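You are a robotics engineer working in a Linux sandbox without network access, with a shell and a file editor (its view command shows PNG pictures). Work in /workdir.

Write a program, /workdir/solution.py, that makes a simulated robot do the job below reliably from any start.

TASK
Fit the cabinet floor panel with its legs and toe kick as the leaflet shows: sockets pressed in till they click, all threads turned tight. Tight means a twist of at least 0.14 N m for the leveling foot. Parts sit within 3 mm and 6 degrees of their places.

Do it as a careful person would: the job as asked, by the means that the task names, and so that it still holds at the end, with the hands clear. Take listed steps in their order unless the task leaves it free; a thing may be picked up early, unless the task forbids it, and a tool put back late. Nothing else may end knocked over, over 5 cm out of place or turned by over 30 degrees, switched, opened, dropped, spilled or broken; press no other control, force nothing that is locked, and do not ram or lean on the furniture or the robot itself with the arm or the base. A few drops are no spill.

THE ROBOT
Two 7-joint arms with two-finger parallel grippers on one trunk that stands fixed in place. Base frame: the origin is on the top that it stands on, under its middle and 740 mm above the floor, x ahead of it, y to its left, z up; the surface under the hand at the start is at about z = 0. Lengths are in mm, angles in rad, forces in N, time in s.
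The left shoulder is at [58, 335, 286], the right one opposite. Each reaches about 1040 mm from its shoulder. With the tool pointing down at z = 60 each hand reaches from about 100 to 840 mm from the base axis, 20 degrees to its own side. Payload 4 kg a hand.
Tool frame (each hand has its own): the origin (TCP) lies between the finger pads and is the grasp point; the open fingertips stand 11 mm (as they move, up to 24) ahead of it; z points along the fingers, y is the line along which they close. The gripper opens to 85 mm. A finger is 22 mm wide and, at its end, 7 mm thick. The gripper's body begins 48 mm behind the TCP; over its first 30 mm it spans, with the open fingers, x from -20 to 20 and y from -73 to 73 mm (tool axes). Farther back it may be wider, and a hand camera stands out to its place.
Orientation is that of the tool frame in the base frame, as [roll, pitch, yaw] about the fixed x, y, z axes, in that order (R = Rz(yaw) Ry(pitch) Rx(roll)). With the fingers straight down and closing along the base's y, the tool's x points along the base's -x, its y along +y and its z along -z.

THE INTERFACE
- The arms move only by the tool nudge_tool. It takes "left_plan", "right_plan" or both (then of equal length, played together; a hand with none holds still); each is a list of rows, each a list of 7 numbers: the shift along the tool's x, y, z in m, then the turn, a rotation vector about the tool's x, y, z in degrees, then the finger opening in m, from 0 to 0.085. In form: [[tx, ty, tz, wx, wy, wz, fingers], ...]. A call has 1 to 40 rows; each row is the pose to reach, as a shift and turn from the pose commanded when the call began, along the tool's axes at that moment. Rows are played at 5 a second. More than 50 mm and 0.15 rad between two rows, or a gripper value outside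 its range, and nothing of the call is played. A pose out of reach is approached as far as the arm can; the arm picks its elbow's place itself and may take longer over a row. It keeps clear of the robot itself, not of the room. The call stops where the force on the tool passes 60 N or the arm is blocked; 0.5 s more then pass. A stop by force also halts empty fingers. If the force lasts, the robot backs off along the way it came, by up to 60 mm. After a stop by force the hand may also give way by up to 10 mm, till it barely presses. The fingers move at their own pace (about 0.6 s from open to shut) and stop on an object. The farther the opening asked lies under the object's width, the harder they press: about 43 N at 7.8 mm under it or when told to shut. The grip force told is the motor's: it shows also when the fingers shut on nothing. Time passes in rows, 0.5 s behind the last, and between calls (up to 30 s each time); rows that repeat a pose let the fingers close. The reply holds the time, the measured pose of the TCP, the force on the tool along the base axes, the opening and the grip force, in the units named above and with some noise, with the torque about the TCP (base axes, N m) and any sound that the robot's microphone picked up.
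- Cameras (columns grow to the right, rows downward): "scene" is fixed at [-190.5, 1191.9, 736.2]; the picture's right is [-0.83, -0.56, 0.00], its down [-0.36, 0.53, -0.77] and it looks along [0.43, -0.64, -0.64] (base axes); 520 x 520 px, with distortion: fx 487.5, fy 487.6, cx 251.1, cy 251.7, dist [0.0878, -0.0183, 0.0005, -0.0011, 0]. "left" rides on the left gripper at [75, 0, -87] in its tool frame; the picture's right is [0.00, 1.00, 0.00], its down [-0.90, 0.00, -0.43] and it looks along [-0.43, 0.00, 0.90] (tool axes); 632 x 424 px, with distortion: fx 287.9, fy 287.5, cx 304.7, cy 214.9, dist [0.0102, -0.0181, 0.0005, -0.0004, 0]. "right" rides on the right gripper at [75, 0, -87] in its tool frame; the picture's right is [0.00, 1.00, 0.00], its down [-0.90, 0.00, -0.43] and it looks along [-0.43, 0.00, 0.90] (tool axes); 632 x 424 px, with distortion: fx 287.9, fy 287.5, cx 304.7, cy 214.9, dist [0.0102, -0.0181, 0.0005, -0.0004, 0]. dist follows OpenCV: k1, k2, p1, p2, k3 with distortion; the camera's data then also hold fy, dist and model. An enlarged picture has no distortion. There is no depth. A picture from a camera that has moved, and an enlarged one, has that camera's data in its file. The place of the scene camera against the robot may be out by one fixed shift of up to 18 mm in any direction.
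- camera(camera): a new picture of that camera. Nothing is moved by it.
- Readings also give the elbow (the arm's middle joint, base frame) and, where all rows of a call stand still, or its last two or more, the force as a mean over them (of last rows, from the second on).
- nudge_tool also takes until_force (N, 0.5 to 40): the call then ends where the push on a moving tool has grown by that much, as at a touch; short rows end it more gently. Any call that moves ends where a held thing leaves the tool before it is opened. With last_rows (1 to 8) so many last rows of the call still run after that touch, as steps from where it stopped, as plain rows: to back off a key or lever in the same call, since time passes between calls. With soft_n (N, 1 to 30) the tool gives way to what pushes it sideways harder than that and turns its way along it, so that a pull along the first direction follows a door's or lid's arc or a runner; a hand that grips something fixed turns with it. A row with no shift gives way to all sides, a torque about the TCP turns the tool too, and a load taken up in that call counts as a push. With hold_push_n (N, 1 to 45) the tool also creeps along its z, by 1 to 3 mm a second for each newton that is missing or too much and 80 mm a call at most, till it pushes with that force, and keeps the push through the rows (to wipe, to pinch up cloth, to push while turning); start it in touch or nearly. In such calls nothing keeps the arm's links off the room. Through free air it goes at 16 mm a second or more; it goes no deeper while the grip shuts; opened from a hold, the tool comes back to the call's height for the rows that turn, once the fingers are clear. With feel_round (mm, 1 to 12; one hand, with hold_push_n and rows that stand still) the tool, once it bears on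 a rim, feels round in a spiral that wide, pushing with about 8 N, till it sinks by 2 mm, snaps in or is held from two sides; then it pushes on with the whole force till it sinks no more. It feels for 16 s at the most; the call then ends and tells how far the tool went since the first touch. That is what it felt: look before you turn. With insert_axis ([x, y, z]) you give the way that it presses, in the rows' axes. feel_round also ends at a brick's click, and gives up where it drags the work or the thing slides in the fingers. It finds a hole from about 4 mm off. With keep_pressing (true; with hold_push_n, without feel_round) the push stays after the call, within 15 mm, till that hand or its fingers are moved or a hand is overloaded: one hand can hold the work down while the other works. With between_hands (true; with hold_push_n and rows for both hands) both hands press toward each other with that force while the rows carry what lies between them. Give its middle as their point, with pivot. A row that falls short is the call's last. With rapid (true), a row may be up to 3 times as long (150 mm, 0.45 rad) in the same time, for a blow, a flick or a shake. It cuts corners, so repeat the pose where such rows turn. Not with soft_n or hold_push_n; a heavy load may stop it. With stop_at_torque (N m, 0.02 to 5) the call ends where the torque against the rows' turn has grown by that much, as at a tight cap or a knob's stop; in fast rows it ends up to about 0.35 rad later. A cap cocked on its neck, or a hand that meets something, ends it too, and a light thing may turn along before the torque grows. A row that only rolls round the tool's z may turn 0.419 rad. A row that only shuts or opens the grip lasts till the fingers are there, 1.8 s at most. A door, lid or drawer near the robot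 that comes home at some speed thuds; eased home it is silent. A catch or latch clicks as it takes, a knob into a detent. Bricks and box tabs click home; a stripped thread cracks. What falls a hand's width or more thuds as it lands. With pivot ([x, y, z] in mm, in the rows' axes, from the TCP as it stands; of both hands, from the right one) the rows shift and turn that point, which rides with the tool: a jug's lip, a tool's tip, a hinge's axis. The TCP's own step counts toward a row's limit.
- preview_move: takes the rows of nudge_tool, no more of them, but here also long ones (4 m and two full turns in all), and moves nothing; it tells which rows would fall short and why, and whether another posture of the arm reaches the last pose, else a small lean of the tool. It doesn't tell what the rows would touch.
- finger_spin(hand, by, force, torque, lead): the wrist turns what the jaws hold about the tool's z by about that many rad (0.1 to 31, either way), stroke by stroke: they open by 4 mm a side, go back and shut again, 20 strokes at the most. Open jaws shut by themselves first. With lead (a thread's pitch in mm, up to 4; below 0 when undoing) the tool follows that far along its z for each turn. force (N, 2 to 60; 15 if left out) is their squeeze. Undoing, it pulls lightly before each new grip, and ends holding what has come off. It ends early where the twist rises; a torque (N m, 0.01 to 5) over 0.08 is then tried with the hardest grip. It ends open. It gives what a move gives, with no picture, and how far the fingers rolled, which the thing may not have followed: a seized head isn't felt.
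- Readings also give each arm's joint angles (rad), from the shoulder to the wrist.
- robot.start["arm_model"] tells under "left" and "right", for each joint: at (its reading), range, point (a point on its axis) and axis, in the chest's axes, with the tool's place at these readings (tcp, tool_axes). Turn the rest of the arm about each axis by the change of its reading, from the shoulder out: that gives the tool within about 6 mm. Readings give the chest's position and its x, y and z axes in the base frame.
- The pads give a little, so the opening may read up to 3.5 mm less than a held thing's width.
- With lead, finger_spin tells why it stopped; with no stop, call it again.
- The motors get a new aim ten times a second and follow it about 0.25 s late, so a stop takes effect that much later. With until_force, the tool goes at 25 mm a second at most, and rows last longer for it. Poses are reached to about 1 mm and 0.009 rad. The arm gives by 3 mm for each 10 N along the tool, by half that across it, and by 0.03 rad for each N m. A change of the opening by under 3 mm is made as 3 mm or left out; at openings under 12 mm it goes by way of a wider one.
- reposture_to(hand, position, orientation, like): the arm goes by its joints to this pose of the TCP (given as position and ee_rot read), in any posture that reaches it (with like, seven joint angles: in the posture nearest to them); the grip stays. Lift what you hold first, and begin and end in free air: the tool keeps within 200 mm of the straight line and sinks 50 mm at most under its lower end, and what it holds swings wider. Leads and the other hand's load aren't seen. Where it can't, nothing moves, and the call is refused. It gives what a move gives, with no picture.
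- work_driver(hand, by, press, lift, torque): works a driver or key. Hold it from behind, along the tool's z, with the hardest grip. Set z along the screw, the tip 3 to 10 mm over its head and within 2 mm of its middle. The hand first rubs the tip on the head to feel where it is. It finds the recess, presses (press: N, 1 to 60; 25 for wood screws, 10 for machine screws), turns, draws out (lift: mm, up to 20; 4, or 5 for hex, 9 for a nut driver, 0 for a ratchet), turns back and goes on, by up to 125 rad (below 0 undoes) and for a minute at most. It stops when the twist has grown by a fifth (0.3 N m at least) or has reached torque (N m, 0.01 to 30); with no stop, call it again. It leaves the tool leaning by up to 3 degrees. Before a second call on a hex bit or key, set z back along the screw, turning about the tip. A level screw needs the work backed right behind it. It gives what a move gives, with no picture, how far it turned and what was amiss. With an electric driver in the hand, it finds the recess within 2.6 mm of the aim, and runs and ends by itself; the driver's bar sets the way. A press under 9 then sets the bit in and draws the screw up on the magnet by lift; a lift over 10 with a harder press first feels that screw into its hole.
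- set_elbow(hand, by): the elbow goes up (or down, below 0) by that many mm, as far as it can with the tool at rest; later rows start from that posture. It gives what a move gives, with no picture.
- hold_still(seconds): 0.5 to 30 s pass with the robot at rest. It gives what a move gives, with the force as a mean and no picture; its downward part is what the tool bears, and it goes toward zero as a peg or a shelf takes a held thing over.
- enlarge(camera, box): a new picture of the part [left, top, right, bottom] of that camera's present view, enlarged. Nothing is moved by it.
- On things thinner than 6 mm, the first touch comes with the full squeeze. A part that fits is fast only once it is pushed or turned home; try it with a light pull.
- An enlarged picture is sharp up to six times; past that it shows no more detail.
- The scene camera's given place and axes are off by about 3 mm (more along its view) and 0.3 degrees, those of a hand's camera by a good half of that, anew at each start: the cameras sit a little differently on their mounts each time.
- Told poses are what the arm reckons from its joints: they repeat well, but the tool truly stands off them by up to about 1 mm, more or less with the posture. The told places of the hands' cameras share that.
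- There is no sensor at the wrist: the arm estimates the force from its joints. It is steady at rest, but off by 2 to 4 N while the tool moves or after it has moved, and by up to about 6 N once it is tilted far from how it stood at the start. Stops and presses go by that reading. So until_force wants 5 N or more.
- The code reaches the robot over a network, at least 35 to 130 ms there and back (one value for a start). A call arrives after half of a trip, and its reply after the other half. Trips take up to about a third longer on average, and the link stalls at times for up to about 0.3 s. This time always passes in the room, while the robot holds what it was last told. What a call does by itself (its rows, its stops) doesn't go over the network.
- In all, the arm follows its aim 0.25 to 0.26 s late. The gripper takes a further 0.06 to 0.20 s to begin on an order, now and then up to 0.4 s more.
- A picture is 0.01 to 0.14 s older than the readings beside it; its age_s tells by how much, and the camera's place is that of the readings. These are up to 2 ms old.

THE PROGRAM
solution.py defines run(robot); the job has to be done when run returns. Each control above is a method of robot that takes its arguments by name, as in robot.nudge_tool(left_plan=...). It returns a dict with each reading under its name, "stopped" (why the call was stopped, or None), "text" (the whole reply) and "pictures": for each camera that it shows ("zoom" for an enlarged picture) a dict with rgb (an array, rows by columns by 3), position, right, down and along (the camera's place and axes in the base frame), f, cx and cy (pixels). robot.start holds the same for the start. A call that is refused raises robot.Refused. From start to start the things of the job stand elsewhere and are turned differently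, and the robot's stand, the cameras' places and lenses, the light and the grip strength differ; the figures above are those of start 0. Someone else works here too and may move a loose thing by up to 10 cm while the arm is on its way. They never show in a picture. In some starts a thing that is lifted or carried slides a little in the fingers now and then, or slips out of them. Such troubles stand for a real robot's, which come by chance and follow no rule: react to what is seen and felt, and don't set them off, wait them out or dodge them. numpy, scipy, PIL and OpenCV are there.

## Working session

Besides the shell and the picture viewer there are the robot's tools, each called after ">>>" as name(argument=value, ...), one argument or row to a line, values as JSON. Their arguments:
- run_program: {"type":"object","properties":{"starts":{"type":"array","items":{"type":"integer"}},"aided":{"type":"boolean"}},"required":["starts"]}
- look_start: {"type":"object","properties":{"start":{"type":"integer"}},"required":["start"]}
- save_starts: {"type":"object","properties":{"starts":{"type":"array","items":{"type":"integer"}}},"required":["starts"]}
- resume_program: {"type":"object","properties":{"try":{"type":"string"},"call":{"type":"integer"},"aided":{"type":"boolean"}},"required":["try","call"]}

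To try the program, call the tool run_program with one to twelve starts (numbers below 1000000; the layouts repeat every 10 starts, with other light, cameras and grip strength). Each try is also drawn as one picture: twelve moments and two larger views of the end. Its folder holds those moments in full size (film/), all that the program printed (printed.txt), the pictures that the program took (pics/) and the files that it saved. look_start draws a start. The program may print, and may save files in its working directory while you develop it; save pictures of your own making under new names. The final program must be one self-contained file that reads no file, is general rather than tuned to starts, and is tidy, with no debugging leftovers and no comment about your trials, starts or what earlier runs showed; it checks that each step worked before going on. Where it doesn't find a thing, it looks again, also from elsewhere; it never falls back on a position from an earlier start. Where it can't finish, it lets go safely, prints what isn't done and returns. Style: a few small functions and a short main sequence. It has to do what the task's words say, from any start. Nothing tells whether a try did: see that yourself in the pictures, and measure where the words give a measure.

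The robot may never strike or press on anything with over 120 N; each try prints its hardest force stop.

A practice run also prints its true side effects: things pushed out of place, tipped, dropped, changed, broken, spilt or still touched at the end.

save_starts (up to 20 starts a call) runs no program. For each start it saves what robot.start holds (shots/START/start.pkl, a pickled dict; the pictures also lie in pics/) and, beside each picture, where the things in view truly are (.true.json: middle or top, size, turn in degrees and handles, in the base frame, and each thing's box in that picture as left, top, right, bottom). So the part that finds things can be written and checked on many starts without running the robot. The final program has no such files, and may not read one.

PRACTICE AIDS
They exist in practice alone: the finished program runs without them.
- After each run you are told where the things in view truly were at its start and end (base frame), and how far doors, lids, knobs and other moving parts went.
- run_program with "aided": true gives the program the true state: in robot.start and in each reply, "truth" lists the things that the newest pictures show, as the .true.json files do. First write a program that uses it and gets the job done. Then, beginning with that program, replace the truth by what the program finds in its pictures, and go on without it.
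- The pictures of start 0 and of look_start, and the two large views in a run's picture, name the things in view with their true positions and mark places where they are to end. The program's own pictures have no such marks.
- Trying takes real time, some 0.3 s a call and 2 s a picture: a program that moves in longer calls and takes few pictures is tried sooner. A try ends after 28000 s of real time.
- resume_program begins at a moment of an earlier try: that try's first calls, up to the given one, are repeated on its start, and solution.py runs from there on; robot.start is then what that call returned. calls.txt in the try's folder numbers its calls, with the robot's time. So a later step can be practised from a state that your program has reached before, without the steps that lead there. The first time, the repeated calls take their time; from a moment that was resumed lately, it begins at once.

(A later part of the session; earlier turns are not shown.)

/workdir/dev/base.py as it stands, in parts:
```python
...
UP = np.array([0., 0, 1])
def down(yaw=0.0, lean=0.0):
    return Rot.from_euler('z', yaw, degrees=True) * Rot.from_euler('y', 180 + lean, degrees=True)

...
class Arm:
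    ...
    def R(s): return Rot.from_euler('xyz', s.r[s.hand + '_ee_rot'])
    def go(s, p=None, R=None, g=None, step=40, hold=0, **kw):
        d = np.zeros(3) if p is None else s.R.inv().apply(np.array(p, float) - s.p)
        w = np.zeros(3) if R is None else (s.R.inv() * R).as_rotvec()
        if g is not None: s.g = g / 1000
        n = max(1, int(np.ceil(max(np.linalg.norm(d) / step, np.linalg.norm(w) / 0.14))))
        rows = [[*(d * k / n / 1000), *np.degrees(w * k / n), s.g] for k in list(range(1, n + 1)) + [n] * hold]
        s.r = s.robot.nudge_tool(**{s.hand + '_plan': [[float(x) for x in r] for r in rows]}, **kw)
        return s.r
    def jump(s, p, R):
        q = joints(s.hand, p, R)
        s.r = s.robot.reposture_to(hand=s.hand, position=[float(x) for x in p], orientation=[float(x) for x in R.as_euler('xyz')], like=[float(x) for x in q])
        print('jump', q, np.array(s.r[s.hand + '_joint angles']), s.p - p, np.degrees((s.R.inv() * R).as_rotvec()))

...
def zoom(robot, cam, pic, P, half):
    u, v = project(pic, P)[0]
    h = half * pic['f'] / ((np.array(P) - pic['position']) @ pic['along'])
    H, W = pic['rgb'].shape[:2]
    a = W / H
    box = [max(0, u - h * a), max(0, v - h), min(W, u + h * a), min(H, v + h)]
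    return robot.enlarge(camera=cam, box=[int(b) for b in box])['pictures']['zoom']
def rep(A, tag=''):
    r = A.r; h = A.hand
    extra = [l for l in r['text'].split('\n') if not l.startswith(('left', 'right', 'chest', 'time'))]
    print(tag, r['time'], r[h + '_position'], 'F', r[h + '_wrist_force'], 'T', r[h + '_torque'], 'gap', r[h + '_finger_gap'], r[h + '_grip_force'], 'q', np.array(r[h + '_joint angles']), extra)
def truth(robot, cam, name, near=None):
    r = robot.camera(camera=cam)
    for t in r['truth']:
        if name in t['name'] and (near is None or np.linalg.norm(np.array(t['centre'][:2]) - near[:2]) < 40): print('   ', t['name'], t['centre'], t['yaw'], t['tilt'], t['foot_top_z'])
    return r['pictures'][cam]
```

>>> run_program(
  starts=[3],
  aided=true,
)

```text
start 3: the program ran to its end; ended at 102 s after 37 calls; force stops 0; side effects: none; picture: runs/006_start3/film.png
truly, at the start (base frame, mm): cabinet floor panel middle [364.0, -22.0, 10.0], turned -89.0 degrees; cabinet leg middle [453.0, -227.0, 47.0], turned 119.0 degrees; cabinet leg middle [371.0, -223.0, 47.0], turned -89.0 degrees; cabinet leg middle [541.0, -335.0, 47.0], turned -61.0 degrees; toe kick middle [350.0, 199.0, 52.0], turned 0.0 degrees; leg socket middle [280.0, 283.0, 21.0], turned 103.0 degrees; leg socket middle [387.0, 312.0, 21.0], turned -177.0 degrees; leveling foot middle [268.0, -271.0, 16.0], turned -94.0 degrees; leg socket middle [168.0, 335.0, 21.0], turned -147.0 degrees; leveling foot middle [314.0, -348.0, 16.0], turned 84.0 degrees; leg socket middle [572.0, 312.0, 21.0], turned -94.0 degrees; leveling foot middle [390.0, -349.0, 16.0], turned -103.0 degrees; leaflet middle [604.0, -30.0, 133.0], turned -90.0 degrees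; bumper tin middle [425.0, 485.0, 10.0], turned -90.0 degrees; wax carton middle [357.0, 485.0, 9.0], turned -88.0 degrees; pin carton middle [290.0, 485.0, 10.0], turned -94.0 degrees
truly, at the end (base frame, mm): cabinet floor panel middle [367.0, -24.0, 10.0], turned -90.0 degrees; cabinet leg middle [453.0, -227.0, 47.0], turned 119.0 degrees; cabinet leg middle [371.0, -223.0, 47.0], turned -89.0 degrees; cabinet leg middle [541.0, -335.0, 47.0], turned -61.0 degrees; cabinet leg middle [202.0, -213.0, 47.0], turned -81.0 degrees; toe kick middle [350.0, 199.0, 52.0], turned 0.0 degrees; leg socket middle [301.0, -129.0, 30.0], turned 104.0 degrees; leveling foot middle [156.0, 10.0, 16.0], turned -127.0 degrees; leg socket middle [300.0, 81.0, 30.0], turned -178.0 degrees; leveling foot middle [268.0, -271.0, 16.0], turned -94.0 degrees; leg socket middle [168.0, 335.0, 21.0], turned -147.0 degrees; leveling foot middle [314.0, -348.0, 16.0], turned 84.0 degrees; leg socket middle [572.0, 312.0, 21.0], turned -94.0 degrees; leveling foot middle [390.0, -349.0, 16.0], turned -103.0 degrees; wall tile middle [215.0, -617.0, 5.0], turned -88.0 degrees; wall tile middle [295.0, -617.0, 5.0], turned -89.0 degrees
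.84  0.53  0.04  2.19 -0.04  0.41 -2.34] []
    leg socket [297.0, 82.0, 30.0] -177.0 0 [9.0, 50.0]
jump [ 0.52 -0.04  0.    2.14  0.24  1.19 -2.2 ] [ 0.59 -0.05  0.08  2.14  0.24  1.19 -2.19] [0.  0.8 0.2] [0.   0.39 0.12]
 64.6 [280.0, 283.8, 250.2] F [-0.5, -0.5, -0.1] T [0.13, -0.06, -0.09] gap 60.8 0.1 q [ 0.59 -0.05  0.08  2.14  0.24  1.19 -2.19] []
down 66.0 [279.3, 283.2, 99.6] F [-1.7, -0.5, -0.7] T [0.18, -0.09, -0.04] gap 60.8 0.1 q [ 0.55  0.31  0.03  2.42  0.41  0.59 -2.45] []
down 67.0 [280.4, 283.5, 42.8] F [-0.8, -0.3, 0.3] T [0.1, 0.03, 0.05] gap 60.8 0.1 q [ 0.64  0.52  0.15  2.48  0.53  0.32 -2.59] []
grip 68.3 [280.5, 283.2, 43.1] F [-0.4, -0.2, 0.2] T [0.08, 0.05, 0.05] gap 38.1 37.7 q [ 0.64  0.51  0.15  2.48  0.53  0.32 -2.59] []
lift 69.7 [280.8, 282.9, 200.0] F [-0.9, -0.6, -0.5] T [0.05, -0.02, -0.17] gap 38.1 37.5 q [ 0.54  0.04  0.01  2.25  0.28  1.   -2.26] []
    leg socket [280.0, 282.0, 177.0] 104.0 0 [157.0, 198.0]
jump [ 1.15  0.76  0.    1.11  0.11  1.51 -2.74] [ 1.15  0.76  0.    1.11  0.11  1.51 -2.74] [ 0.05 -0.2  -0.5 ] [ 0.19 -0.13  0.07]
over 73.3 [300.5, -128.7, 199.5] F [-1.4, 0.0, -0.2] T [0.16, -0.16, 0.08] gap 37.5 36.8 q [ 1.15  0.76  0.    1.11  0.11  1.51 -2.74] []
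near 75.1 [299.6, -128.3, 70.7] F [0.1, -1.9, 0.7] T [0.28, 0.09, -0.06] gap 37.5 37.4 q [ 1.16  0.9   0.02  1.27  0.09  1.21 -2.76] []
near 76.3 [300.8, -129.0, 67.6] F [-1.9, -0.5, 0.8] T [-0.12, -0.22, -0.09] gap 37.5 38.0 q [ 1.16  0.91  0.02  1.26  0.1   1.22 -2.76] []
touch 79.1 [301.1, -128.2, 52.2] F [-1.2, 0.3, 1.9] T [0.02, -0.04, 0.0] gap 37.5 37.6 q [ 1.16  0.93  0.03  1.27  0.1   1.19 -2.76] ["stopped in row 11 (left hand): the force on the tool changed by as much as was asked; the commanded pose now lies on the row's line, as far along as the tool got"]
    leg socket [301.0, -129.0, 30.0] 104.0 0 [9.0, 50.0]
feel 96.3 [301.0, -128.7, 52.1] F [3.2, 2.4, 7.5] T [0.14, 0.01, 0.03] gap 37.5 37.3 q [ 1.18  0.93  0.05  1.28  0.07  1.18 -2.75] ['the left tool went since the first touch: [0.0, -0.5, 0.0]']
    leg socket [301.0, -129.0, 30.0] 104.0 0 [9.0, 50.0]
push 98.3 [301.2, -129.0, 51.9] F [1.7, 5.2, 18.3] T [0.21, 0.02, 0.02] gap 37.5 37.5 q [ 1.18  0.93  0.06  1.28  0.07  1.18 -2.75] []
    leg socket [301.0, -130.0, 30.0] 104.0 0 [9.0, 50.0]
open 100.2 [301.2, -128.6, 52.2] F [-0.5, -1.5, 1.3] T [0.27, 0.17, 0.09] gap 59.5 0.0 q [ 1.18  0.93  0.06  1.28  0.07  1.18 -2.75] []
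    leg socket [301.0, -129.0, 30.0] 104.0 0 [9.0, 50.0]
```

```bash
cd /workdir && d=$(ls -d runs/* | tail -1); cat $d/printed.txt
```

```text
jump [-0.96  0.07  0.    1.81 -0.    1.26 -2.18] [-0.9   0.07  0.07  1.81 -0.01  1.26 -2.17] [-0.1  0.  -0.1] [0.09 0.17 0.03]
jump [ 0.05  0.11  0.    1.93  0.    1.09 -1.63] [ 0.1   0.11  0.05  1.93 -0.01  1.09 -1.61] [-0.2 -0.6 -0.1] [ 0.02 -0.11 -0.1 ]
 27.1 [386.8, 311.4, 249.9] F [-0.5, -0.2, -0.3] T [-0.1, 0.07, -0.05] gap 85.2 0.0 q [ 0.1   0.11  0.05  1.93 -0.01  1.09 -1.61] []
down 28.5 [387.2, 312.9, 99.4] F [0.3, -1.0, 1.0] T [0.2, 0.29, 0.06] gap 60.5 0.1 q [ 0.06  0.39  0.01  2.19 -0.01  0.56 -1.61] []
down 29.5 [386.8, 311.2, 43.1] F [-0.3, -0.1, 1.2] T [0.01, 0.03, 0.03] gap 60.5 0.0 q [ 0.06  0.54  0.01  2.24 -0.02  0.36 -1.61] []
grip 30.6 [387.0, 311.3, 43.5] F [0.2, -0.6, 1.3] T [0.07, 0.11, 0.03] gap 38.8 39.1 q [ 0.06  0.54  0.01  2.24 -0.02  0.36 -1.61] []
lift 32.2 [386.3, 311.7, 200.7] F [0.4, 0.0, -0.5] T [0.11, 0.2, -0.03] gap 38.8 39.1 q [ 0.09  0.18  0.05  2.04 -0.01  0.92 -1.62] []
    leg socket [386.0, 312.0, 178.0] -177.0 0 [157.0, 198.0]
jump [ 0.81  0.22  0.    1.99  0.    0.93 -2.38] [ 0.79  0.22 -0.02  1.99  0.    0.93 -2.38] [-0.28 -0.24 -0.3 ] [-0.21  0.11 -0.1 ]
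over 35.2 [295.3, 81.2, 199.7] F [0.0, -1.3, -0.2] T [0.25, 0.04, 0.04] gap 38.8 39.7 q [ 0.79  0.22 -0.02  1.99  0.    0.93 -2.38] []
near 36.9 [296.2, 82.5, 70.0] F [-0.6, -1.5, -0.2] T [0.08, 0.03, 0.19] gap 38.8 39.9 q [ 0.81  0.49  0.    2.17  0.01  0.49 -2.38] []
near 38.1 [295.5, 80.6, 68.3] F [0.1, -1.4, -0.7] T [0.22, 0.19, 0.27] gap 38.8 39.5 q [ 0.81  0.49  0.    2.18 -0.    0.47 -2.39] []
touch 40.7 [295.6, 81.2, 52.7] F [-1.7, 0.2, 0.9] T [-0.29, -0.08, 0.26] gap 38.8 39.6 q [ 0.81  0.53  0.01  2.19 -0.01  0.42 -2.38] ["stopped in row 10 (left hand): the force on the tool changed by as much as was asked; the commanded pose now lies on the row's line, as far along as the tool got"]
    leg socket [296.0, 82.0, 30.0] -177.0 0 [9.0, 51.0]
feel 57.9 [296.2, 80.3, 52.5] F [0.3, 2.5, 8.1] T [-0.1, 0.25, -0.01] gap 38.8 39.4 q [ 0.84  0.53  0.04  2.19 -0.04  0.42 -2.35] ['the left tool went since the first touch: [0.6, -0.4, 0.0]']
    leg socket [297.0, 82.0, 30.0] -177.0 0 [9.0, 50.0]
push 59.7 [296.4, 80.3, 52.2] F [-1.0, 3.1, 20.0] T [-0.04, 0.29, -0.02] gap 38.8 39.0 q [ 0.84  0.53  0.04  2.19 -0.04  0.41 -2.35] []
    leg socket [297.0, 81.0, 30.0] -177.0 0 [9.0, 50.0]
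open 61.4 [296.4, 80.4, 52.4] F [0.3, -0.1, 0.2] T [-0.03, 0.19, 0.01] gap 60.8 0.0 q [ 0.84  0.53  0.04  2.19 -0.04  0.41 -2.34] []
    leg socket [297.0, 82.0, 30.0] -177.0 0 [9.0, 50.0]
jump [ 0.52 -0.04  0.    2.14  0.24  1.19 -2.2 ] [ 0.59 -0.05  0.08  2.14  0.24  1.19 -2.19] [0.  0.8 0.2] [0.   0.39 0.12]
 64.6 [280.0, 283.8, 250.2] F [-0.5, -0.5, -0.1] T [0.13, -0.06, -0.09] gap 60.8 0.1 q [ 0.59 -0.05  0.08  2.14  0.24  1.19 -2.19] []
down 66.0 [279.3, 283.2, 99.6] F [-1.7, -0.5, -0.7] T [0.18, -0.09, -0.04] gap 60.8 0.1 q [ 0.55  0.31  0.03  2.42  0.41  0.59 -2.45] []
down 67.0 [280.4, 283.5, 42.8] F [-0.8, -0.3, 0.3] T [0.1, 0.03, 0.05] gap 60.8 0.1 q [ 0.64  0.52  0.15  2.48  0.53  0.32 -2.59] []
grip 68.3 [280.5, 283.2, 43.1] F [-0.4, -0.2, 0.2] T [0.08, 0.05, 0.05] gap 38.1 37.7 q [ 0.64  0.51  0.15  2.48  0.53  0.32 -2.59] []
lift 69.7 [280.8, 282.9, 200.0] F [-0.9, -0.6, -0.5] T [0.05, -0.02, -0.17] gap 38.1 37.5 q [ 0.54  0.04  0.01  2.25  0.28  1.   -2.26] []
    leg socket [280.0, 282.0, 177.0] 104.0 0 [157.0, 198.0]
jump [ 1.15  0.76  0.    1.11  0.11  1.51 -2.74] [ 1.15  0.76  0.    1.11  0.11  1.51 -2.74] [ 0.05 -0.2  -0.5 ] [ 0.19 -0.13  0.07]
over 73.3 [300.5, -128.7, 199.5] F [-1.4, 0.0, -0.2] T [0.16, -0.16, 0.08] gap 37.5 36.8 q [ 1.15  0.76  0.    1.11  0.11  1.51 -2.74] []
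near 75.1 [299.6, -128.3, 70.7] F [0.1, -1.9, 0.7] T [0.28, 0.09, -0.06] gap 37.5 37.4 q [ 1.16  0.9   0.02  1.27  0.09  1.21 -2.76] []
near 76.3 [300.8, -129.0, 67.6] F [-1.9, -0.5, 0.8] T [-0.12, -0.22, -0.09] gap 37.5 38.0 q [ 1.16  0.91  0.02  1.26  0.1   1.22 -2.76] []
touch 79.1 [301.1, -128.2, 52.2] F [-1.2, 0.3, 1.9] T [0.02, -0.04, 0.0] gap 37.5 37.6 q [ 1.16  0.93  0.03  1.27  0.1   1.19 -2.76] ["stopped in row 11 (left hand): the force on the tool changed by as much as was asked; the commanded pose now lies on the row's line, as far along as the tool got"]
    leg socket [301.0, -129.0, 30.0] 104.0 0 [9.0, 50.0]
feel 96.3 [301.0, -128.7, 52.1] F [3.2, 2.4, 7.5] T [0.14, 0.01, 0.03] gap 37.5 37.3 q [ 1.18  0.93  0.05  1.28  0.07  1.18 -2.75] ['the left tool went since the first touch: [0.0, -0.5, 0.0]']
    leg socket [301.0, -129.0, 30.0] 104.0 0 [9.0, 50.0]
push 98.3 [301.2, -129.0, 51.9] F [1.7, 5.2, 18.3] T [0.21, 0.02, 0.02] gap 37.5 37.5 q [ 1.18  0.93  0.06  1.28  0.07  1.18 -2.75] []
    leg socket [301.0, -130.0, 30.0] 104.0 0 [9.0, 50.0]
open 100.2 [301.2, -128.6, 52.2] F [-0.5, -1.5, 1.3] T [0.27, 0.17, 0.09] gap 59.5 0.0 q [ 1.18  0.93  0.06  1.28  0.07  1.18 -2.75] []
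    leg socket [301.0, -129.0, 30.0] 104.0 0 [9.0, 50.0]
```

```bash
cd /workdir && cat runs/006_start3/calls.txt | head -4; cat dev/base.py > solution.py; cat >> solution.py <<'EOF'

def hole(u, v):
    return np.array([364, -22, 0]) + Rot.from_euler('z', -88.67, degrees=True).apply([u, v, 0])
def run(robot):
    L = Arm(robot, 'left'); Rr = Arm(robot, 'right')
    Rr.jump([250, -600, 300], down(-140))
    for src, h, lean in [([387, 312, 0], hole(-105, -66), 0), ([280,283,0], hole(105, -66), 15)]:
        src = np.array(src)
        L.jump(src + 250 * UP, down(-90, lean))
        L.go(src + 60 * UP, down(-90, lean), g=60)
        L.go(src + 43 * UP, down(-90, lean)); rep(L, 'down')
        L.go(g=28); rep(L, 'grip')
        L.go(src + 200 * UP); rep(L, 'lift')
        L.jump(h + 200 * UP, down(-90, lean)); rep(L, 'over')
        L.go(h + 68 * UP, down(-90, lean), hold=2); rep(L, 'near')
        L.go(L.p - 25 * UP, step=2, until_force=6); rep(L, 'touch')
        truth(robot, 'left', 'socket', L.p)
        if lean == 0:
            for k in range(8):
                L.go(L.p - 2 * UP, step=1, hold=2); rep(L, 'push')
                if L.r['stopped'] or 'click' in L.r['text']: break
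        else:
            L.go(hold=10, hold_push_n=45, insert_axis=list(L.R.inv().apply(-UP))); rep(L, 'hold')
        truth(robot, 'left', 'socket', L.p)
        L.go(g=60); rep(L, 'open')
        L.go(h + 200 * UP)
        truth(robot, 'left', '', L.p)
    L.jump([300, 500, 300], down(-90))
    for src, h in [([371, -223, 0], hole(-105, -66)), ([453,-227,0], hole(105, -66))]:
        src = np.array(src); A = Rr
        A.jump(src + 250 * UP, down(90))
        A.go(src + 110 * UP, down(90), g=55)
        A.go(src + 75 * UP, down(90)); rep(A, 'down')
        A.go(g=22); rep(A, 'grip')
        A.go(src + 250 * UP); rep(A, 'lift')
        pic = truth(robot, 'right', 'leg', A.p)
        A.jump(h + 250 * UP, down(90))
        A.go(h + 130 * UP, down(90), hold=2); rep(A, 'near')
        pic = truth(robot, 'right', 'leg', A.p)
        A.go(A.p - 40 * UP, step=2, until_force=6); rep(A, 'touch')
        pic = truth(robot, 'right', 'leg', A.p)
        for k in range(8):
            A.go(A.p - 2 * UP, step=1, hold=2); rep(A, 'push')
            if A.r['stopped'] or 'click' in A.r['text'] or A.r['right_wrist_force'][2] > 40: break
        pic = truth(robot, 'right', 'leg', A.p)
        A.go(g=55); rep(A, 'open')
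        A.go(h + 250 * UP)
        pic = truth(robot, 'right', '', A.p)
EOF
```

```text
1 14.0 s reposture_to
2 27.1 s reposture_to
3 28.5 s nudge_tool
4 29.5 s nudge_tool
```

>>> run_program(
  starts=[3],
  aided=true,
)

```text
start 3: the program ran to its end; ended at 143 s after 83 calls; force stops 0; side effects: none; picture: runs/007_start3/film.png
truly, at the start (base frame, mm): cabinet floor panel middle [364.0, -22.0, 10.0], turned -89.0 degrees; cabinet leg middle [453.0, -227.0, 47.0], turned 119.0 degrees; cabinet leg middle [371.0, -223.0, 47.0], turned -89.0 degrees; cabinet leg middle [541.0, -335.0, 47.0], turned -61.0 degrees; toe kick middle [350.0, 199.0, 52.0], turned 0.0 degrees; leg socket middle [280.0, 283.0, 21.0], turned 103.0 degrees; leg socket middle [387.0, 312.0, 21.0], turned -177.0 degrees; leveling foot middle [268.0, -271.0, 16.0], turned -94.0 degrees; leg socket middle [168.0, 335.0, 21.0], turned -147.0 degrees; leveling foot middle [314.0, -348.0, 16.0], turned 84.0 degrees; leg socket middle [572.0, 312.0, 21.0], turned -94.0 degrees; leveling foot middle [390.0, -349.0, 16.0], turned -103.0 degrees; leaflet middle [604.0, -30.0, 133.0], turned -90.0 degrees; bumper tin middle [425.0, 485.0, 10.0], turned -90.0 degrees; wax carton middle [357.0, 485.0, 9.0], turned -88.0 degrees; pin carton middle [290.0, 485.0, 10.0], turned -94.0 degrees
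truly, at the end (base frame, mm): cabinet floor panel middle [363.0, -21.0, 10.0], turned -89.0 degrees; cabinet leg middle [300.0, -128.0, 72.0], turned 120.0 degrees; cabinet leg middle [295.0, 82.0, 72.0], turned -89.0 degrees; cabinet leg middle [541.0, -335.0, 47.0], turned -61.0 degrees; cabinet leg middle [202.0, -213.0, 47.0], turned -81.0 degrees; toe kick middle [350.0, 199.0, 52.0], turned 0.0 degrees; leg socket middle [300.0, -128.0, 29.0], turned 103.0 degrees; leveling foot middle [156.0, 10.0, 16.0], turned -127.0 degrees; leg socket middle [295.0, 82.0, 29.0], turned -177.0 degrees; leveling foot middle [268.0, -271.0, 16.0], turned -94.0 degrees; leg socket middle [168.0, 335.0, 21.0], turned -147.0 degrees; leveling foot middle [314.0, -348.0, 16.0], turned 84.0 degrees; leg socket middle [572.0, 312.0, 21.0], turned -94.0 degrees; leveling foot middle [390.0, -349.0, 16.0], turned -103.0 degrees; pin carton middle [290.0, 485.0, 10.0], turned -94.0 degrees; wax carton middle [357.0, 485.0, 9.0], turned -88.0 degrees
1.82] []
lift 119.8 [453.9, -226.2, 249.3] F [-0.1, -0.7, 1.6] T [0.1, -0.08, -0.02] gap 31.6 42.1 q [ 0.28  0.29  0.03  1.71 -0.01  1.15 -1.82] []
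    cabinet leg [454.0, -226.0, 221.0] 119.0 0 [174.0, 267.0]
jump [ 0.7   0.08  0.    1.97 -0.    1.09 -2.27] [ 0.67  0.09 -0.02  1.97  0.    1.09 -2.27] [ 0.05  0.1  -0.7 ] [ 0.09 -0.11 -0.07]
near 124.3 [300.4, -128.4, 131.1] F [-0.4, 1.8, 1.2] T [-0.23, -0.1, -0.15] gap 31.6 41.2 q [ 0.68  0.29 -0.02  2.19  0.01  0.66 -2.28] []
    cabinet leg [300.0, -129.0, 102.0] 119.0 0 [56.0, 149.0]
    leg socket [300.0, -128.0, 29.0] 103.0 0 [8.0, 49.0]
touch 128.4 [300.4, -127.8, 100.0] F [0.5, -0.6, 1.4] T [0.28, 0.12, -0.14] gap 31.6 40.8 q [ 0.68  0.37 -0.02  2.23  0.01  0.55 -2.28] ["stopped in row 17 (right hand): the force on the tool changed by as much as was asked; the commanded pose now lies on the row's line, as far along as the tool got"]
    cabinet leg [300.0, -128.0, 72.0] 119.0 0 [25.0, 118.0]
    leg socket [300.0, -128.0, 29.0] 103.0 0 [8.0, 49.0]
push 129.8 [300.5, -127.8, 100.0] F [0.0, -1.5, 6.5] T [0.25, 0.17, -0.13] gap 31.6 41.2 q [ 0.68  0.37 -0.02  2.23  0.01  0.55 -2.28] []
push 131.2 [300.5, -127.8, 100.0] F [-0.9, -2.3, 11.7] T [0.25, 0.21, -0.13] gap 31.6 41.3 q [ 0.68  0.37 -0.02  2.23  0.01  0.55 -2.28] []
push 132.6 [300.5, -127.8, 99.9] F [-1.8, -3.0, 17.0] T [0.23, 0.24, -0.14] gap 31.6 41.5 q [ 0.68  0.37 -0.02  2.23  0.01  0.55 -2.28] []
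push 133.9 [300.6, -127.7, 99.9] F [-2.5, -3.8, 22.2] T [0.21, 0.29, -0.14] gap 31.6 41.3 q [ 0.68  0.37 -0.02  2.23  0.01  0.55 -2.28] []
push 135.3 [300.6, -127.7, 99.9] F [-3.4, -4.4, 27.4] T [0.17, 0.31, -0.15] gap 31.6 41.4 q [ 0.68  0.37 -0.02  2.23  0.01  0.55 -2.28] []
push 136.7 [300.6, -127.7, 99.9] F [-4.2, -5.4, 32.4] T [0.2, 0.33, -0.14] gap 31.6 41.0 q [ 0.68  0.37 -0.02  2.23  0.01  0.55 -2.28] []
push 138.0 [300.5, -127.6, 99.9] F [-5.4, -5.8, 37.5] T [0.14, 0.29, -0.15] gap 31.6 41.7 q [ 0.68  0.37 -0.01  2.23  0.01  0.55 -2.28] []
push 139.4 [300.5, -127.5, 99.4] F [-6.6, -6.8, 41.3] T [0.17, 0.2, -0.14] gap 31.6 41.0 q [ 0.68  0.37 -0.01  2.23  0.01  0.54 -2.28] []
    cabinet leg [300.0, -128.0, 72.0] 120.0 0 [25.0, 118.0]
    leg socket [300.0, -128.0, 29.0] 104.0 0 [8.0, 49.0]
open 141.2 [300.5, -127.6, 99.2] F [0.6, 1.6, 1.5] T [-0.01, 0.11, -0.02] gap 55.2 0.0 q [ 0.69  0.37 -0.01  2.23  0.01  0.55 -2.28] []
    cabinet leg [300.0, -128.0, 72.0] 120.0 0 [25.0, 118.0]
    leg socket [300.0, -128.0, 29.0] 103.0 0 [8.0, 49.0]
```

```bash
cd /workdir && d=$(ls -d runs/* | tail -1); cut -c1-260 $d/printed.txt
```

```text
jump [-0.96  0.07  0.    1.81  0.    1.26  1.66] [-1.03  0.07 -0.08  1.81  0.01  1.26  1.65] [ 0.4 -0.3 -0.1] [0.21 0.06 0.11]
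jump [ 0.05  0.11  0.    1.93  0.    1.09 -1.63] [ 0.11  0.11  0.06  1.94 -0.01  1.09 -1.61] [-0.4  0.1  0.3] [ 0.02 -0.11 -0.1 ]
down 19.4 [386.7, 312.1, 43.0] F [-0.3, -1.8, -0.4] T [0.13, 0.1, -0.01] gap 60.5 0.0 q [ 0.06  0.54  0.02  2.24 -0.02  0.36 -1.6 ] []
grip 20.5 [386.6, 312.1, 44.1] F [-0.1, -0.5, 0.1] T [-0.05, 0.08, 0.03] gap 38.8 39.4 q [ 0.06  0.54  0.02  2.24 -0.02  0.37 -1.6 ] []
lift 22.1 [387.1, 312.7, 199.7] F [1.1, 0.0, -0.3] T [-0.09, 0.22, 0.1] gap 38.8 39.3 q [ 0.09  0.18  0.05  2.04 -0.01  0.92 -1.61] []
jump [ 0.81  0.22  0.    1.99  0.    0.93 -2.38] [ 0.79  0.21 -0.02  2.    0.01  0.92 -2.38] [-0.48  0.26 -0.3 ] [ 0.21  0.29 -0.22]
over 25.0 [295.1, 81.7, 199.7] F [-0.5, -0.5, -0.5] T [0.2, 0.14, 0.23] gap 38.8 39.8 q [ 0.79  0.21 -0.02  2.    0.01  0.92 -2.38] []
near 26.8 [295.6, 81.9, 68.4] F [0.0, -1.5, -0.3] T [0.22, 0.15, 0.05] gap 38.8 40.0 q [ 0.8   0.49 -0.01  2.17  0.01  0.49 -2.39] []
touch 29.3 [295.6, 81.4, 53.7] F [-0.7, -2.1, 2.2] T [0.18, 0.12, 0.06] gap 38.8 39.5 q [ 0.81  0.53 -0.    2.18  0.    0.44 -2.39] ["stopped in row 10 (left hand): the force on the tool changed by as much as was asked; the commanded pose now lies on the row's
    leg socket [296.0, 82.0, 30.0] -177.0 1 [9.0, 51.0]
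push 30.7 [295.6, 81.2, 53.5] F [-1.4, -1.6, 6.4] T [0.16, 0.08, 0.06] gap 38.8 39.5 q [ 0.81  0.53  0.    2.18  0.    0.43 -2.39] []
push 32.1 [295.5, 81.3, 53.4] F [-1.7, -2.5, 10.8] T [0.22, 0.04, 0.06] gap 38.8 39.3 q [ 0.81  0.53  0.    2.18  0.    0.43 -2.39] []
push 33.5 [295.6, 81.1, 53.3] F [-3.0, -0.6, 16.3] T [0.27, 0.05, 0.05] gap 38.8 39.7 q [ 0.81  0.53  0.    2.18  0.    0.43 -2.39] []
push 34.8 [295.5, 81.1, 53.2] F [-3.0, -1.1, 20.9] T [0.28, 0.11, 0.04] gap 38.8 39.9 q [ 0.81  0.53  0.    2.18  0.    0.43 -2.39] []
push 36.2 [295.6, 81.0, 52.8] F [-3.7, -0.3, 25.8] T [0.31, 0.18, 0.05] gap 38.8 39.2 q [ 0.81  0.53 -0.    2.18  0.    0.43 -2.38] []
push 37.6 [295.1, 81.1, 51.5] F [-3.4, 0.9, 27.0] T [0.23, 0.3, 0.12] gap 38.8 38.7 q [ 0.81  0.54 -0.    2.19 -0.    0.43 -2.38] ['heard: snap']
push 38.9 [295.2, 81.1, 49.8] F [-4.7, 1.1, 27.5] T [0.26, 0.38, 0.13] gap 38.8 39.6 q [ 0.81  0.54 -0.    2.18 -0.    0.42 -2.38] []
push 40.5 [295.1, 81.2, 48.4] F [-5.3, 0.5, 27.7] T [0.13, 0.16, 0.12] gap 38.8 39.0 q [ 0.81  0.55 -0.    2.19 -0.    0.41 -2.38] []
    leg socket [295.0, 82.0, 29.0] -177.0 0 [8.0, 49.0]
open 42.1 [294.9, 81.6, 48.4] F [-0.7, -0.7, 0.8] T [0.05, 0.06, 0.21] gap 60.8 0.0 q [ 0.81  0.54 -0.    2.19 -0.    0.41 -2.38] []
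    leg socket [295.0, 82.0, 29.0] -177.0 0 [8.0, 49.0]
jump [ 0.52 -0.04  0.    2.14  0.24  1.19 -2.2 ] [ 0.66 -0.05  0.14  2.15  0.25  1.19 -2.2 ] [-0.4  0.9 -0.3] [0.17 0.27 0.12]
down 47.9 [280.5, 282.5, 43.1] F [-1.2, -1.1, 1.5] T [0.09, -0.07, -0.06] gap 60.8 0.0 q [ 0.7   0.52  0.23  2.48  0.41  0.3  -2.46] []
grip 49.1 [280.5, 282.9, 42.8] F [-2.2, -0.7, 1.4] T [0.07, -0.18, -0.15] gap 38.1 37.9 q [ 0.7   0.52  0.24  2.48  0.41  0.3  -2.46] []
lift 50.5 [280.5, 283.0, 200.4] F [-1.8, -1.2, -0.1] T [0.25, -0.2, 0.17] gap 38.1 37.9 q [ 0.67  0.04  0.15  2.25  0.27  1.   -2.25] []
jump [ 1.15  0.76  0.    1.11  0.11  1.51 -2.74] [ 1.16  0.76  0.01  1.11  0.1   1.52 -2.73] [-0.25 -0.3  -0.2 ] [ 0.   -0.07  0.12]
over 54.1 [300.2, -128.8, 199.8] F [-1.5, -0.7, -0.4] T [0.14, 0.07, -0.08] gap 38.1 38.3 q [ 1.16  0.76  0.01  1.11  0.1   1.52 -2.73] []
near 55.9 [300.9, -128.5, 67.6] F [-0.7, -0.6, -0.1] T [0.17, -0.02, -0.09] gap 38.1 38.2 q [ 1.16  0.91  0.03  1.27  0.09  1.21 -2.75] []
touch 58.8 [300.6, -128.0, 51.7] F [-0.6, 0.0, 1.0] T [-0.09, -0.07, 0.12] gap 38.1 38.0 q [ 1.17  0.93  0.04  1.28  0.09  1.18 -2.76] ["stopped in row 12 (left hand): the force on the tool changed by as much as was asked; the commanded pose now lies on the ro
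    leg socket [300.0, -128.0, 30.0] 104.0 0 [9.0, 51.0]
hold 61.6 [300.4, -128.5, 49.5] F [-6.8, 11.9, 44.6] T [0.31, 0.12, 0.07] gap 38.1 37.8 q [ 1.17  0.93  0.04  1.28  0.08  1.17 -2.75] ['heard: snap']
    leg socket [300.0, -128.0, 29.0] 104.0 0 [8.0, 49.0]
open 63.5 [299.9, -128.2, 49.3] F [-0.6, -0.7, 1.5] T [-0.1, -0.14, 0.12] gap 60.1 0.0 q [ 1.17  0.93  0.04  1.28  0.08  1.17 -2.75] []
    leg socket [300.0, -128.0, 29.0] 103.0 0 [8.0, 49.0]
jump [-0.62 -0.01  0.    1.9   0.    1.26 -0.95] [-0.45 -0.02  0.17  1.9   0.    1.25 -0.96] [-0.4 -0.1 -0.7] [ 0.09 -0.    0.18]
jump [ 0.33  0.12  0.    1.93  0.    1.09 -1.9 ] [ 0.26  0.12 -0.08  1.93  0.01  1.1  -1.91] [-0.1 -0.1  0.3] [ 0.09 -0.11  0.27]
down 84.6 [370.6, -223.3, 75.1] F [0.1, -1.7, 2.0] T [0.25, 0.03, 0.12] gap 55.2 0.1 q [ 0.33  0.45  0.01  2.21 -0.01  0.48 -1.89] []
grip 85.8 [371.6, -222.7, 76.5] F [2.8, -1.5, 1.6] T [0.32, 0.36, -0.07] gap 31.9 34.3 q [ 0.33  0.45  0.01  2.21 -0.01  0.48 -1.89] []
lift 87.5 [369.7, -222.9, 249.7] F [2.2, 0.0, 1.6] T [-0.09, 0.22, -0.02] gap 31.9 35.0 q [ 0.35  0.12  0.02  1.93 -0.01  1.09 -1.89] []
    cabinet leg [370.0, -223.0, 220.0] -89.0 0 [173.0, 266.0]
jump [ 1.05  0.44  0.    1.48 -0.    1.22 -2.62] [ 1.04  0.44 -0.01  1.48  0.    1.22 -2.62] [0.02 0.16 0.1 ] [-0.03  0.06  0.27]
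near 92.2 [295.0, 80.9, 130.2] F [1.8, 0.6, -0.5] T [-0.09, 0.24, -0.09] gap 31.9 34.5 q [ 1.05  0.58  0.01  1.68 -0.    0.89 -2.62] []
    cabinet leg [295.0, 81.0, 101.0] -89.0 0 [54.0, 147.0]
    leg socket [295.0, 82.0, 29.0] -177.0 0 [8.0, 49.0]
touch 96.2 [295.4, 81.4, 101.3] F [0.0, -1.0, 0.5] T [0.22, 0.16, -0.07] gap 31.9 34.3 q [ 1.05  0.62  0.01  1.71 -0.01  0.81 -2.62] ["stopped in row 17 (right hand): the force on the tool changed by as much as was asked; the commanded pose now lies on the row
    cabinet leg [295.0, 81.0, 72.0] -89.0 0 [25.0, 118.0]
    leg socket [295.0, 82.0, 29.0] -177.0 0 [8.0, 49.0]
push 97.7 [295.4, 81.5, 101.3] F [-0.4, -1.8, 4.4] T [0.1, 0.17, -0.09] gap 31.9 35.1 q [ 1.06  0.62  0.01  1.71 -0.01  0.81 -2.62] []
push 99.0 [295.4, 81.5, 101.3] F [-1.4, -1.7, 8.0] T [0.07, 0.21, -0.09] gap 31.9 34.5 q [ 1.05  0.62  0.01  1.71 -0.01  0.81 -2.62] []
push 100.4 [295.5, 81.6, 101.3] F [-2.2, -2.6, 11.8] T [0.02, 0.18, -0.09] gap 31.9 34.9 q [ 1.06  0.62  0.01  1.71 -0.01  0.81 -2.62] []
push 101.8 [295.5, 81.7, 101.2] F [-2.7, -3.8, 15.8] T [0.01, 0.2, -0.09] gap 31.9 34.6 q [ 1.06  0.62  0.01  1.71 -0.01  0.81 -2.62] []
push 103.1 [295.6, 81.8, 101.2] F [-3.2, -5.0, 19.6] T [0.0, 0.23, -0.09] gap 31.9 34.5 q [ 1.06  0.62  0.01  1.71 -0.01  0.81 -2.62] []
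push 104.5 [295.7, 81.9, 101.2] F [-3.6, -6.1, 23.7] T [-0.03, 0.3, -0.08] gap 31.9 34.7 q [ 1.05  0.62  0.01  1.71 -0.01  0.81 -2.61] []
push 105.9 [295.6, 82.0, 101.3] F [-3.1, -6.5, 27.0] T [-0.01, 0.29, -0.07] gap 31.9 35.0 q [ 1.06  0.62  0.01  1.71 -0.01  0.81 -2.61] []
push 107.2 [295.5, 82.1, 101.3] F [-3.8, -7.5, 30.7] T [-0.02, 0.29, -0.07] gap 31.9 34.8 q [ 1.05  0.62  0.01  1.71 -0.01  0.8  -2.61] []
    cabinet leg [295.0, 82.0, 72.0] -89.0 0 [25.0, 118.0]
    leg socket [295.0, 82.0, 29.0] -177.0 0 [8.0, 49.0]
open 108.9 [295.5, 81.8, 101.1] F [1.5, -1.2, 1.0] T [0.18, 0.3, -0.01] gap 55.5 0.1 q [ 1.06  0.62  0.01  1.71 -0.01  0.8  -2.61] []
    cabinet leg [295.0, 82.0, 72.0] -89.0 0 [25.0, 118.0]
    leg socket [295.0, 82.0, 29.0] -177.0 0 [8.0, 49.0]
jump [ 0.26  0.29  0.    1.71 -0.    1.14 -1.83] [ 0.24  0.29 -0.01  1.71  0.    1.15 -1.83] [-0.2 -0.3  0. ] [ 0.09  0.   -0.24]
down 115.7 [452.4, -227.2, 75.1] F [0.4, 0.6, 1.3] T [-0.11, 0.06, 0.0] gap 55.5 0.0 q [ 0.26  0.56  0.01  1.97 -0.01  0.61 -1.82] []
grip 117.4 [452.2, -227.1, 75.0] F [0.3, 0.0, 1.5] T [0.0, 0.02, 0.0] gap 31.6 41.1 q [ 0.26  0.56  0.01  1.97 -0.01  0.61 -1.82] []
lift 119.8 [453.9, -226.2, 249.3] F [-0.1, -0.7, 1.6] T [0.1, -0.08, -0.02] gap 31.6 42.1 q [ 0.28  0.29  0.03  1.71 -0.01  1.15 -1.82] []
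    cabinet leg [454.0, -226.0, 221.0] 119.0 0 [174.0, 267.0]
jump [ 0.7   0.08  0.    1.97 -0.    1.09 -2.27] [ 0.67  0.09 -0.02  1.97  0.    1.09 -2.27] [ 0.05  0.1  -0.7 ] [ 0.09 -0.11 -0.07]
near 124.3 [300.4, -128.4, 131.1] F [-0.4, 1.8, 1.2] T [-0.23, -0.1, -0.15] gap 31.6 41.2 q [ 0.68  0.29 -0.02  2.19  0.01  0.66 -2.28] []
    cabinet leg [300.0, -129.0, 102.0] 119.0 0 [56.0, 149.0]
    leg socket [300.0, -128.0, 29.0] 103.0 0 [8.0, 49.0]
touch 128.4 [300.4, -127.8, 100.0] F [0.5, -0.6, 1.4] T [0.28, 0.12, -0.14] gap 31.6 40.8 q [ 0.68  0.37 -0.02  2.23  0.01  0.55 -2.28] ["stopped in row 17 (right hand): the force on the tool changed by as much as was asked; the commanded pose now lies on the 
    cabinet leg [300.0, -128.0, 72.0] 119.0 0 [25.0, 118.0]
    leg socket [300.0, -128.0, 29.0] 103.0 0 [8.0, 49.0]
push 129.8 [300.5, -127.8, 100.0] F [0.0, -1.5, 6.5] T [0.25, 0.17, -0.13] gap 31.6 41.2 q [ 0.68  0.37 -0.02  2.23  0.01  0.55 -2.28] []
push 131.2 [300.5, -127.8, 100.0] F [-0.9, -2.3, 11.7] T [0.25, 0.21, -0.13] gap 31.6 41.3 q [ 0.68  0.37 -0.02  2.23  0.01  0.55 -2.28] []
push 132.6 [300.5, -127.8, 99.9] F [-1.8, -3.0, 17.0] T [0.23, 0.24, -0.14] gap 31.6 41.5 q [ 0.68  0.37 -0.02  2.23  0.01  0.55 -2.28] []
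push 133.9 [300.6, -127.7, 99.9] F [-2.5, -3.8, 22.2] T [0.21, 0.29, -0.14] gap 31.6 41.3 q [ 0.68  0.37 -0.02  2.23  0.01  0.55 -2.28] []
push 135.3 [300.6, -127.7, 99.9] F [-3.4, -4.4, 27.4] T [0.17, 0.31, -0.15] gap 31.6 41.4 q [ 0.68  0.37 -0.02  2.23  0.01  0.55 -2.28] []
push 136.7 [300.6, -127.7, 99.9] F [-4.2, -5.4, 32.4] T [0.2, 0.33, -0.14] gap 31.6 41.0 q [ 0.68  0.37 -0.02  2.23  0.01  0.55 -2.28] []
push 138.0 [300.5, -127.6, 99.9] F [-5.4, -5.8, 37.5] T [0.14, 0.29, -0.15] gap 31.6 41.7 q [ 0.68  0.37 -0.01  2.23  0.01  0.55 -2.28] []
push 139.4 [300.5, -127.5, 99.4] F [-6.6, -6.8, 41.3] T [0.17, 0.2, -0.14] gap 31.6 41.0 q [ 0.68  0.37 -0.01  2.23  0.01  0.54 -2.28] []
    cabinet leg [300.0, -128.0, 72.0] 120.0 0 [25.0, 118.0]
    leg socket [300.0, -128.0, 29.0] 104.0 0 [8.0, 49.0]
open 141.2 [300.5, -127.6, 99.2] F [0.6, 1.6, 1.5] T [-0.01, 0.11, -0.02] gap 55.2 0.0 q [ 0.69  0.37 -0.01  2.23  0.01  0.55 -2.28] []
    cabinet leg [300.0, -128.0, 72.0] 120.0 0 [25.0, 118.0]
    leg socket [300.0, -128.0, 29.0] 103.0 0 [8.0, 49.0]
```

```bash
cd /workdir && cat dev/base.py > solution.py; cat >> solution.py <<'EOF'

def hole(u, v):
    return np.array([363.5, -21.5, 0]) + Rot.from_euler('z', -88.67, degrees=True).apply([u, v, 0])
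def run(robot):
    A = Arm(robot, 'right')
    h = np.array([300.4, -127.9, 0])
    A.go(h + 100 * UP, down(90), g=45)
    for by in [6.3, 6.3, -3]:
        A.r = robot.finger_spin(hand='right', by=by, force=30, torque=0.3); rep(A, 'spin')
        truth(robot, 'right', 'leg', A.p)
    A.go(g=22); rep(A, 'grip')
    A.go(A.p + 10 * UP, step=2, until_force=8); rep(A, 'pull')
    truth(robot, 'right', 'leg', A.p)
    A.go(A.p - 12 * UP, step=2, until_force=8); rep(A, 'back')
    A.go(g=55)
    A.go(h + 250 * UP)
    truth(robot, 'right', 'leg', A.p)
EOF
```

```text
(no output)
```

>>> resume_program(
  try="runs/007_start3",
  call=83,
  aided=true,
)

```text
start 3: the program ran to its end; ended at 230 s after 14 calls; force stops 0; side effects: none; picture: runs/008_start3/film.png
truly, at the start (base frame, mm): cabinet floor panel middle [364.0, -22.0, 10.0], turned -89.0 degrees; cabinet leg middle [453.0, -227.0, 47.0], turned 119.0 degrees; cabinet leg middle [371.0, -223.0, 47.0], turned -89.0 degrees; cabinet leg middle [541.0, -335.0, 47.0], turned -61.0 degrees; toe kick middle [350.0, 199.0, 52.0], turned 0.0 degrees; leg socket middle [280.0, 283.0, 21.0], turned 103.0 degrees; leg socket middle [387.0, 312.0, 21.0], turned -177.0 degrees; leveling foot middle [268.0, -271.0, 16.0], turned -94.0 degrees; leg socket middle [168.0, 335.0, 21.0], turned -147.0 degrees; leveling foot middle [314.0, -348.0, 16.0], turned 84.0 degrees; leg socket middle [572.0, 312.0, 21.0], turned -94.0 degrees; leveling foot middle [390.0, -349.0, 16.0], turned -103.0 degrees; leaflet middle [604.0, -30.0, 133.0], turned -90.0 degrees; bumper tin middle [425.0, 485.0, 10.0], turned -90.0 degrees; wax carton middle [357.0, 485.0, 9.0], turned -88.0 degrees; pin carton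 middle [290.0, 485.0, 10.0], turned -94.0 degrees
truly, at the end (base frame, mm): cabinet floor panel middle [364.0, -21.0, 10.0], turned -89.0 degrees; cabinet leg middle [301.0, -127.0, 72.0], turned -67.0 degrees; cabinet leg middle [296.0, 82.0, 72.0], turned -89.0 degrees; cabinet leg middle [541.0, -335.0, 47.0], turned -61.0 degrees; cabinet leg middle [202.0, -213.0, 47.0], turned -81.0 degrees; toe kick middle [350.0, 199.0, 52.0], turned 0.0 degrees; leg socket middle [300.0, -128.0, 29.0], turned 104.0 degrees; leveling foot middle [156.0, 10.0, 16.0], turned -127.0 degrees; leg socket middle [295.0, 82.0, 29.0], turned -177.0 degrees; leveling foot middle [268.0, -271.0, 16.0], turned -94.0 degrees; leg socket middle [168.0, 335.0, 21.0], turned -147.0 degrees; leveling foot middle [314.0, -348.0, 16.0], turned 84.0 degrees; leg socket middle [572.0, 312.0, 21.0], turned -94.0 degrees; leveling foot middle [390.0, -349.0, 16.0], turned -103.0 degrees; pin carton middle [290.0, 485.0, 10.0], turned -94.0 degrees; wax carton middle [357.0, 485.0, 9.0], turned -88.0 degrees
truly, parts that move: teal box right back ear turns from 90 (shut) to 0 (open) degrees: 0 at the start, 0 to 0 on the way, 0 at the end
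spin 178.9 [299.8, -127.7, 99.5] F [-0.6, -2.1, 0.9] T [0.5, -0.07, -0.03] gap 47.1 0.0 q [ 1.19  0.41  0.64  2.26 -0.45  0.59 -1.79] ['fingers rolled: 6.301', 'strokes: 4']
    cabinet leg [299.0, -128.0, 72.0] 121.0 0 [25.0, 118.0]
    leg socket [300.0, -128.0, 29.0] 103.0 0 [8.0, 49.0]
spin 212.8 [299.9, -127.6, 99.8] F [-1.1, -0.1, 1.1] T [0.01, -0.14, -0.08] gap 47.1 0.1 q [ 1.21  0.41  0.66  2.26 -0.46  0.59 -1.81] ['fingers rolled: 6.301', 'strokes: 4']
    cabinet leg [300.0, -128.0, 72.0] 121.0 0 [25.0, 118.0]
    leg socket [300.0, -128.0, 29.0] 104.0 0 [8.0, 49.0]
spin 222.1 [299.6, -128.9, 100.1] F [0.5, 0.1, -1.3] T [0.07, -0.17, 0.04] gap 47.1 0.0 q [ 0.46  0.38 -0.3   2.23  0.21  0.54  0.48] ['fingers rolled: -3.002', 'strokes: 2']
    cabinet leg [301.0, -128.0, 72.0] -67.0 0 [25.0, 118.0]
    leg socket [300.0, -128.0, 29.0] 104.0 0 [8.0, 49.0]
grip 223.4 [299.5, -128.9, 100.1] F [0.3, -0.1, -0.9] T [0.11, -0.16, 0.04] gap 31.3 34.4 q [ 0.46  0.38 -0.3   2.23  0.21  0.54  0.48] []
pull 224.9 [299.1, -129.1, 110.3] F [-0.8, 0.1, 0.1] T [-0.04, -0.24, -0.1] gap 31.3 34.3 q [ 0.45  0.36 -0.31  2.22  0.2   0.58  0.49] []
    cabinet leg [300.0, -128.0, 82.0] -67.0 1 [35.0, 129.0]
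    leg socket [300.0, -128.0, 29.0] 104.0 0 [8.0, 49.0]
back 227.0 [299.9, -128.5, 100.0] F [1.1, -1.5, 6.1] T [0.27, 0.24, 0.08] gap 31.3 33.9 q [ 0.46  0.38 -0.3   2.23  0.21  0.54  0.48] []
    cabinet leg [301.0, -127.0, 72.0] -67.0 0 [25.0, 118.0]
    leg socket [300.0, -128.0, 29.0] 104.0 0 [8.0, 49.0]
```

```bash
cd /workdir && d=$(ls -d runs/* | tail -1); cut -c1-460 $d/printed.txt
```

```text
spin 178.9 [299.8, -127.7, 99.5] F [-0.6, -2.1, 0.9] T [0.5, -0.07, -0.03] gap 47.1 0.0 q [ 1.19  0.41  0.64  2.26 -0.45  0.59 -1.79] ['fingers rolled: 6.301', 'strokes: 4']
    cabinet leg [299.0, -128.0, 72.0] 121.0 0 [25.0, 118.0]
    leg socket [300.0, -128.0, 29.0] 103.0 0 [8.0, 49.0]
spin 212.8 [299.9, -127.6, 99.8] F [-1.1, -0.1, 1.1] T [0.01, -0.14, -0.08] gap 47.1 0.1 q [ 1.21  0.41  0.66  2.26 -0.46  0.59 -1.81] ['fingers rolled: 6.301', 'strokes: 4']
    cabinet leg [300.0, -128.0, 72.0] 121.0 0 [25.0, 118.0]
    leg socket [300.0, -128.0, 29.0] 104.0 0 [8.0, 49.0]
spin 222.1 [299.6, -128.9, 100.1] F [0.5, 0.1, -1.3] T [0.07, -0.17, 0.04] gap 47.1 0.0 q [ 0.46  0.38 -0.3   2.23  0.21  0.54  0.48] ['fingers rolled: -3.002', 'strokes: 2']
    cabinet leg [301.0, -128.0, 72.0] -67.0 0 [25.0, 118.0]
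    leg socket [300.0, -128.0, 29.0] 104.0 0 [8.0, 49.0]
grip 223.4 [299.5, -128.9, 100.1] F [0.3, -0.1, -0.9] T [0.11, -0.16, 0.04] gap 31.3 34.4 q [ 0.46  0.38 -0.3   2.23  0.21  0.54  0.48] []
pull 224.9 [299.1, -129.1, 110.3] F [-0.8, 0.1, 0.1] T [-0.04, -0.24, -0.1] gap 31.3 34.3 q [ 0.45  0.36 -0.31  2.22  0.2   0.58  0.49] []
    cabinet leg [300.0, -128.0, 82.0] -67.0 1 [35.0, 129.0]
    leg socket [300.0, -128.0, 29.0] 104.0 0 [8.0, 49.0]
back 227.0 [299.9, -128.5, 100.0] F [1.1, -1.5, 6.1] T [0.27, 0.24, 0.08] gap 31.3 33.9 q [ 0.46  0.38 -0.3   2.23  0.21  0.54  0.48] []
    cabinet leg [301.0, -127.0, 72.0] -67.0 0 [25.0, 118.0]
    leg socket [300.0, -128.0, 29.0] 104.0 0 [8.0, 49.0]
```

```bash
cd /workdir && cat dev/base.py > solution.py; cat >> solution.py <<'EOF'

def run(robot):
    A = Arm(robot, 'right'); L = Arm(robot, 'left')
    h = np.array([300.4, -127.9, 0])
    src = np.array([390, -349, 0])
    A.jump(src + 250 * UP, down(90))
    A.go(src + 80 * UP, down(90), g=70)
    A.go(src + 36 * UP, down(90)); rep(A, 'down')
    A.go(g=40); rep(A, 'grip')
    A.go(src + 250 * UP); rep(A, 'lift')
    pic = truth(robot, 'right', 'foot', A.p)
    A.jump(h + 250 * UP, down(90))
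    A.go(h + 165 * UP, down(90), hold=2); rep(A, 'near')
    pic = truth(robot, 'right', '', A.p)
    L.jump([250, 60, 260], down(-90, -50))
    L.go([290, 30, 130], down(-90, -50))
    pic = truth(robot, 'left', '', A.p)
    zoom(robot, 'left', pic, h + 90 * UP, 80)
    A.go(A.p - 40 * UP, step=2, until_force=6); rep(A, 'touch')
    pic = truth(robot, 'left', '', A.p)
    zoom(robot, 'left', pic, h + 90 * UP, 80)
    for by in [3, 6.3, 6.3, 6.3]:
        A.r = robot.finger_spin(hand='right', by=by, force=20, torque=0.3, lead=3); rep(A, 'spin')
        pic = truth(robot, 'left', '', A.p)
        zoom(robot, 'left', pic, h + 90 * UP, 80)
EOF
```

```text
(no output)
```

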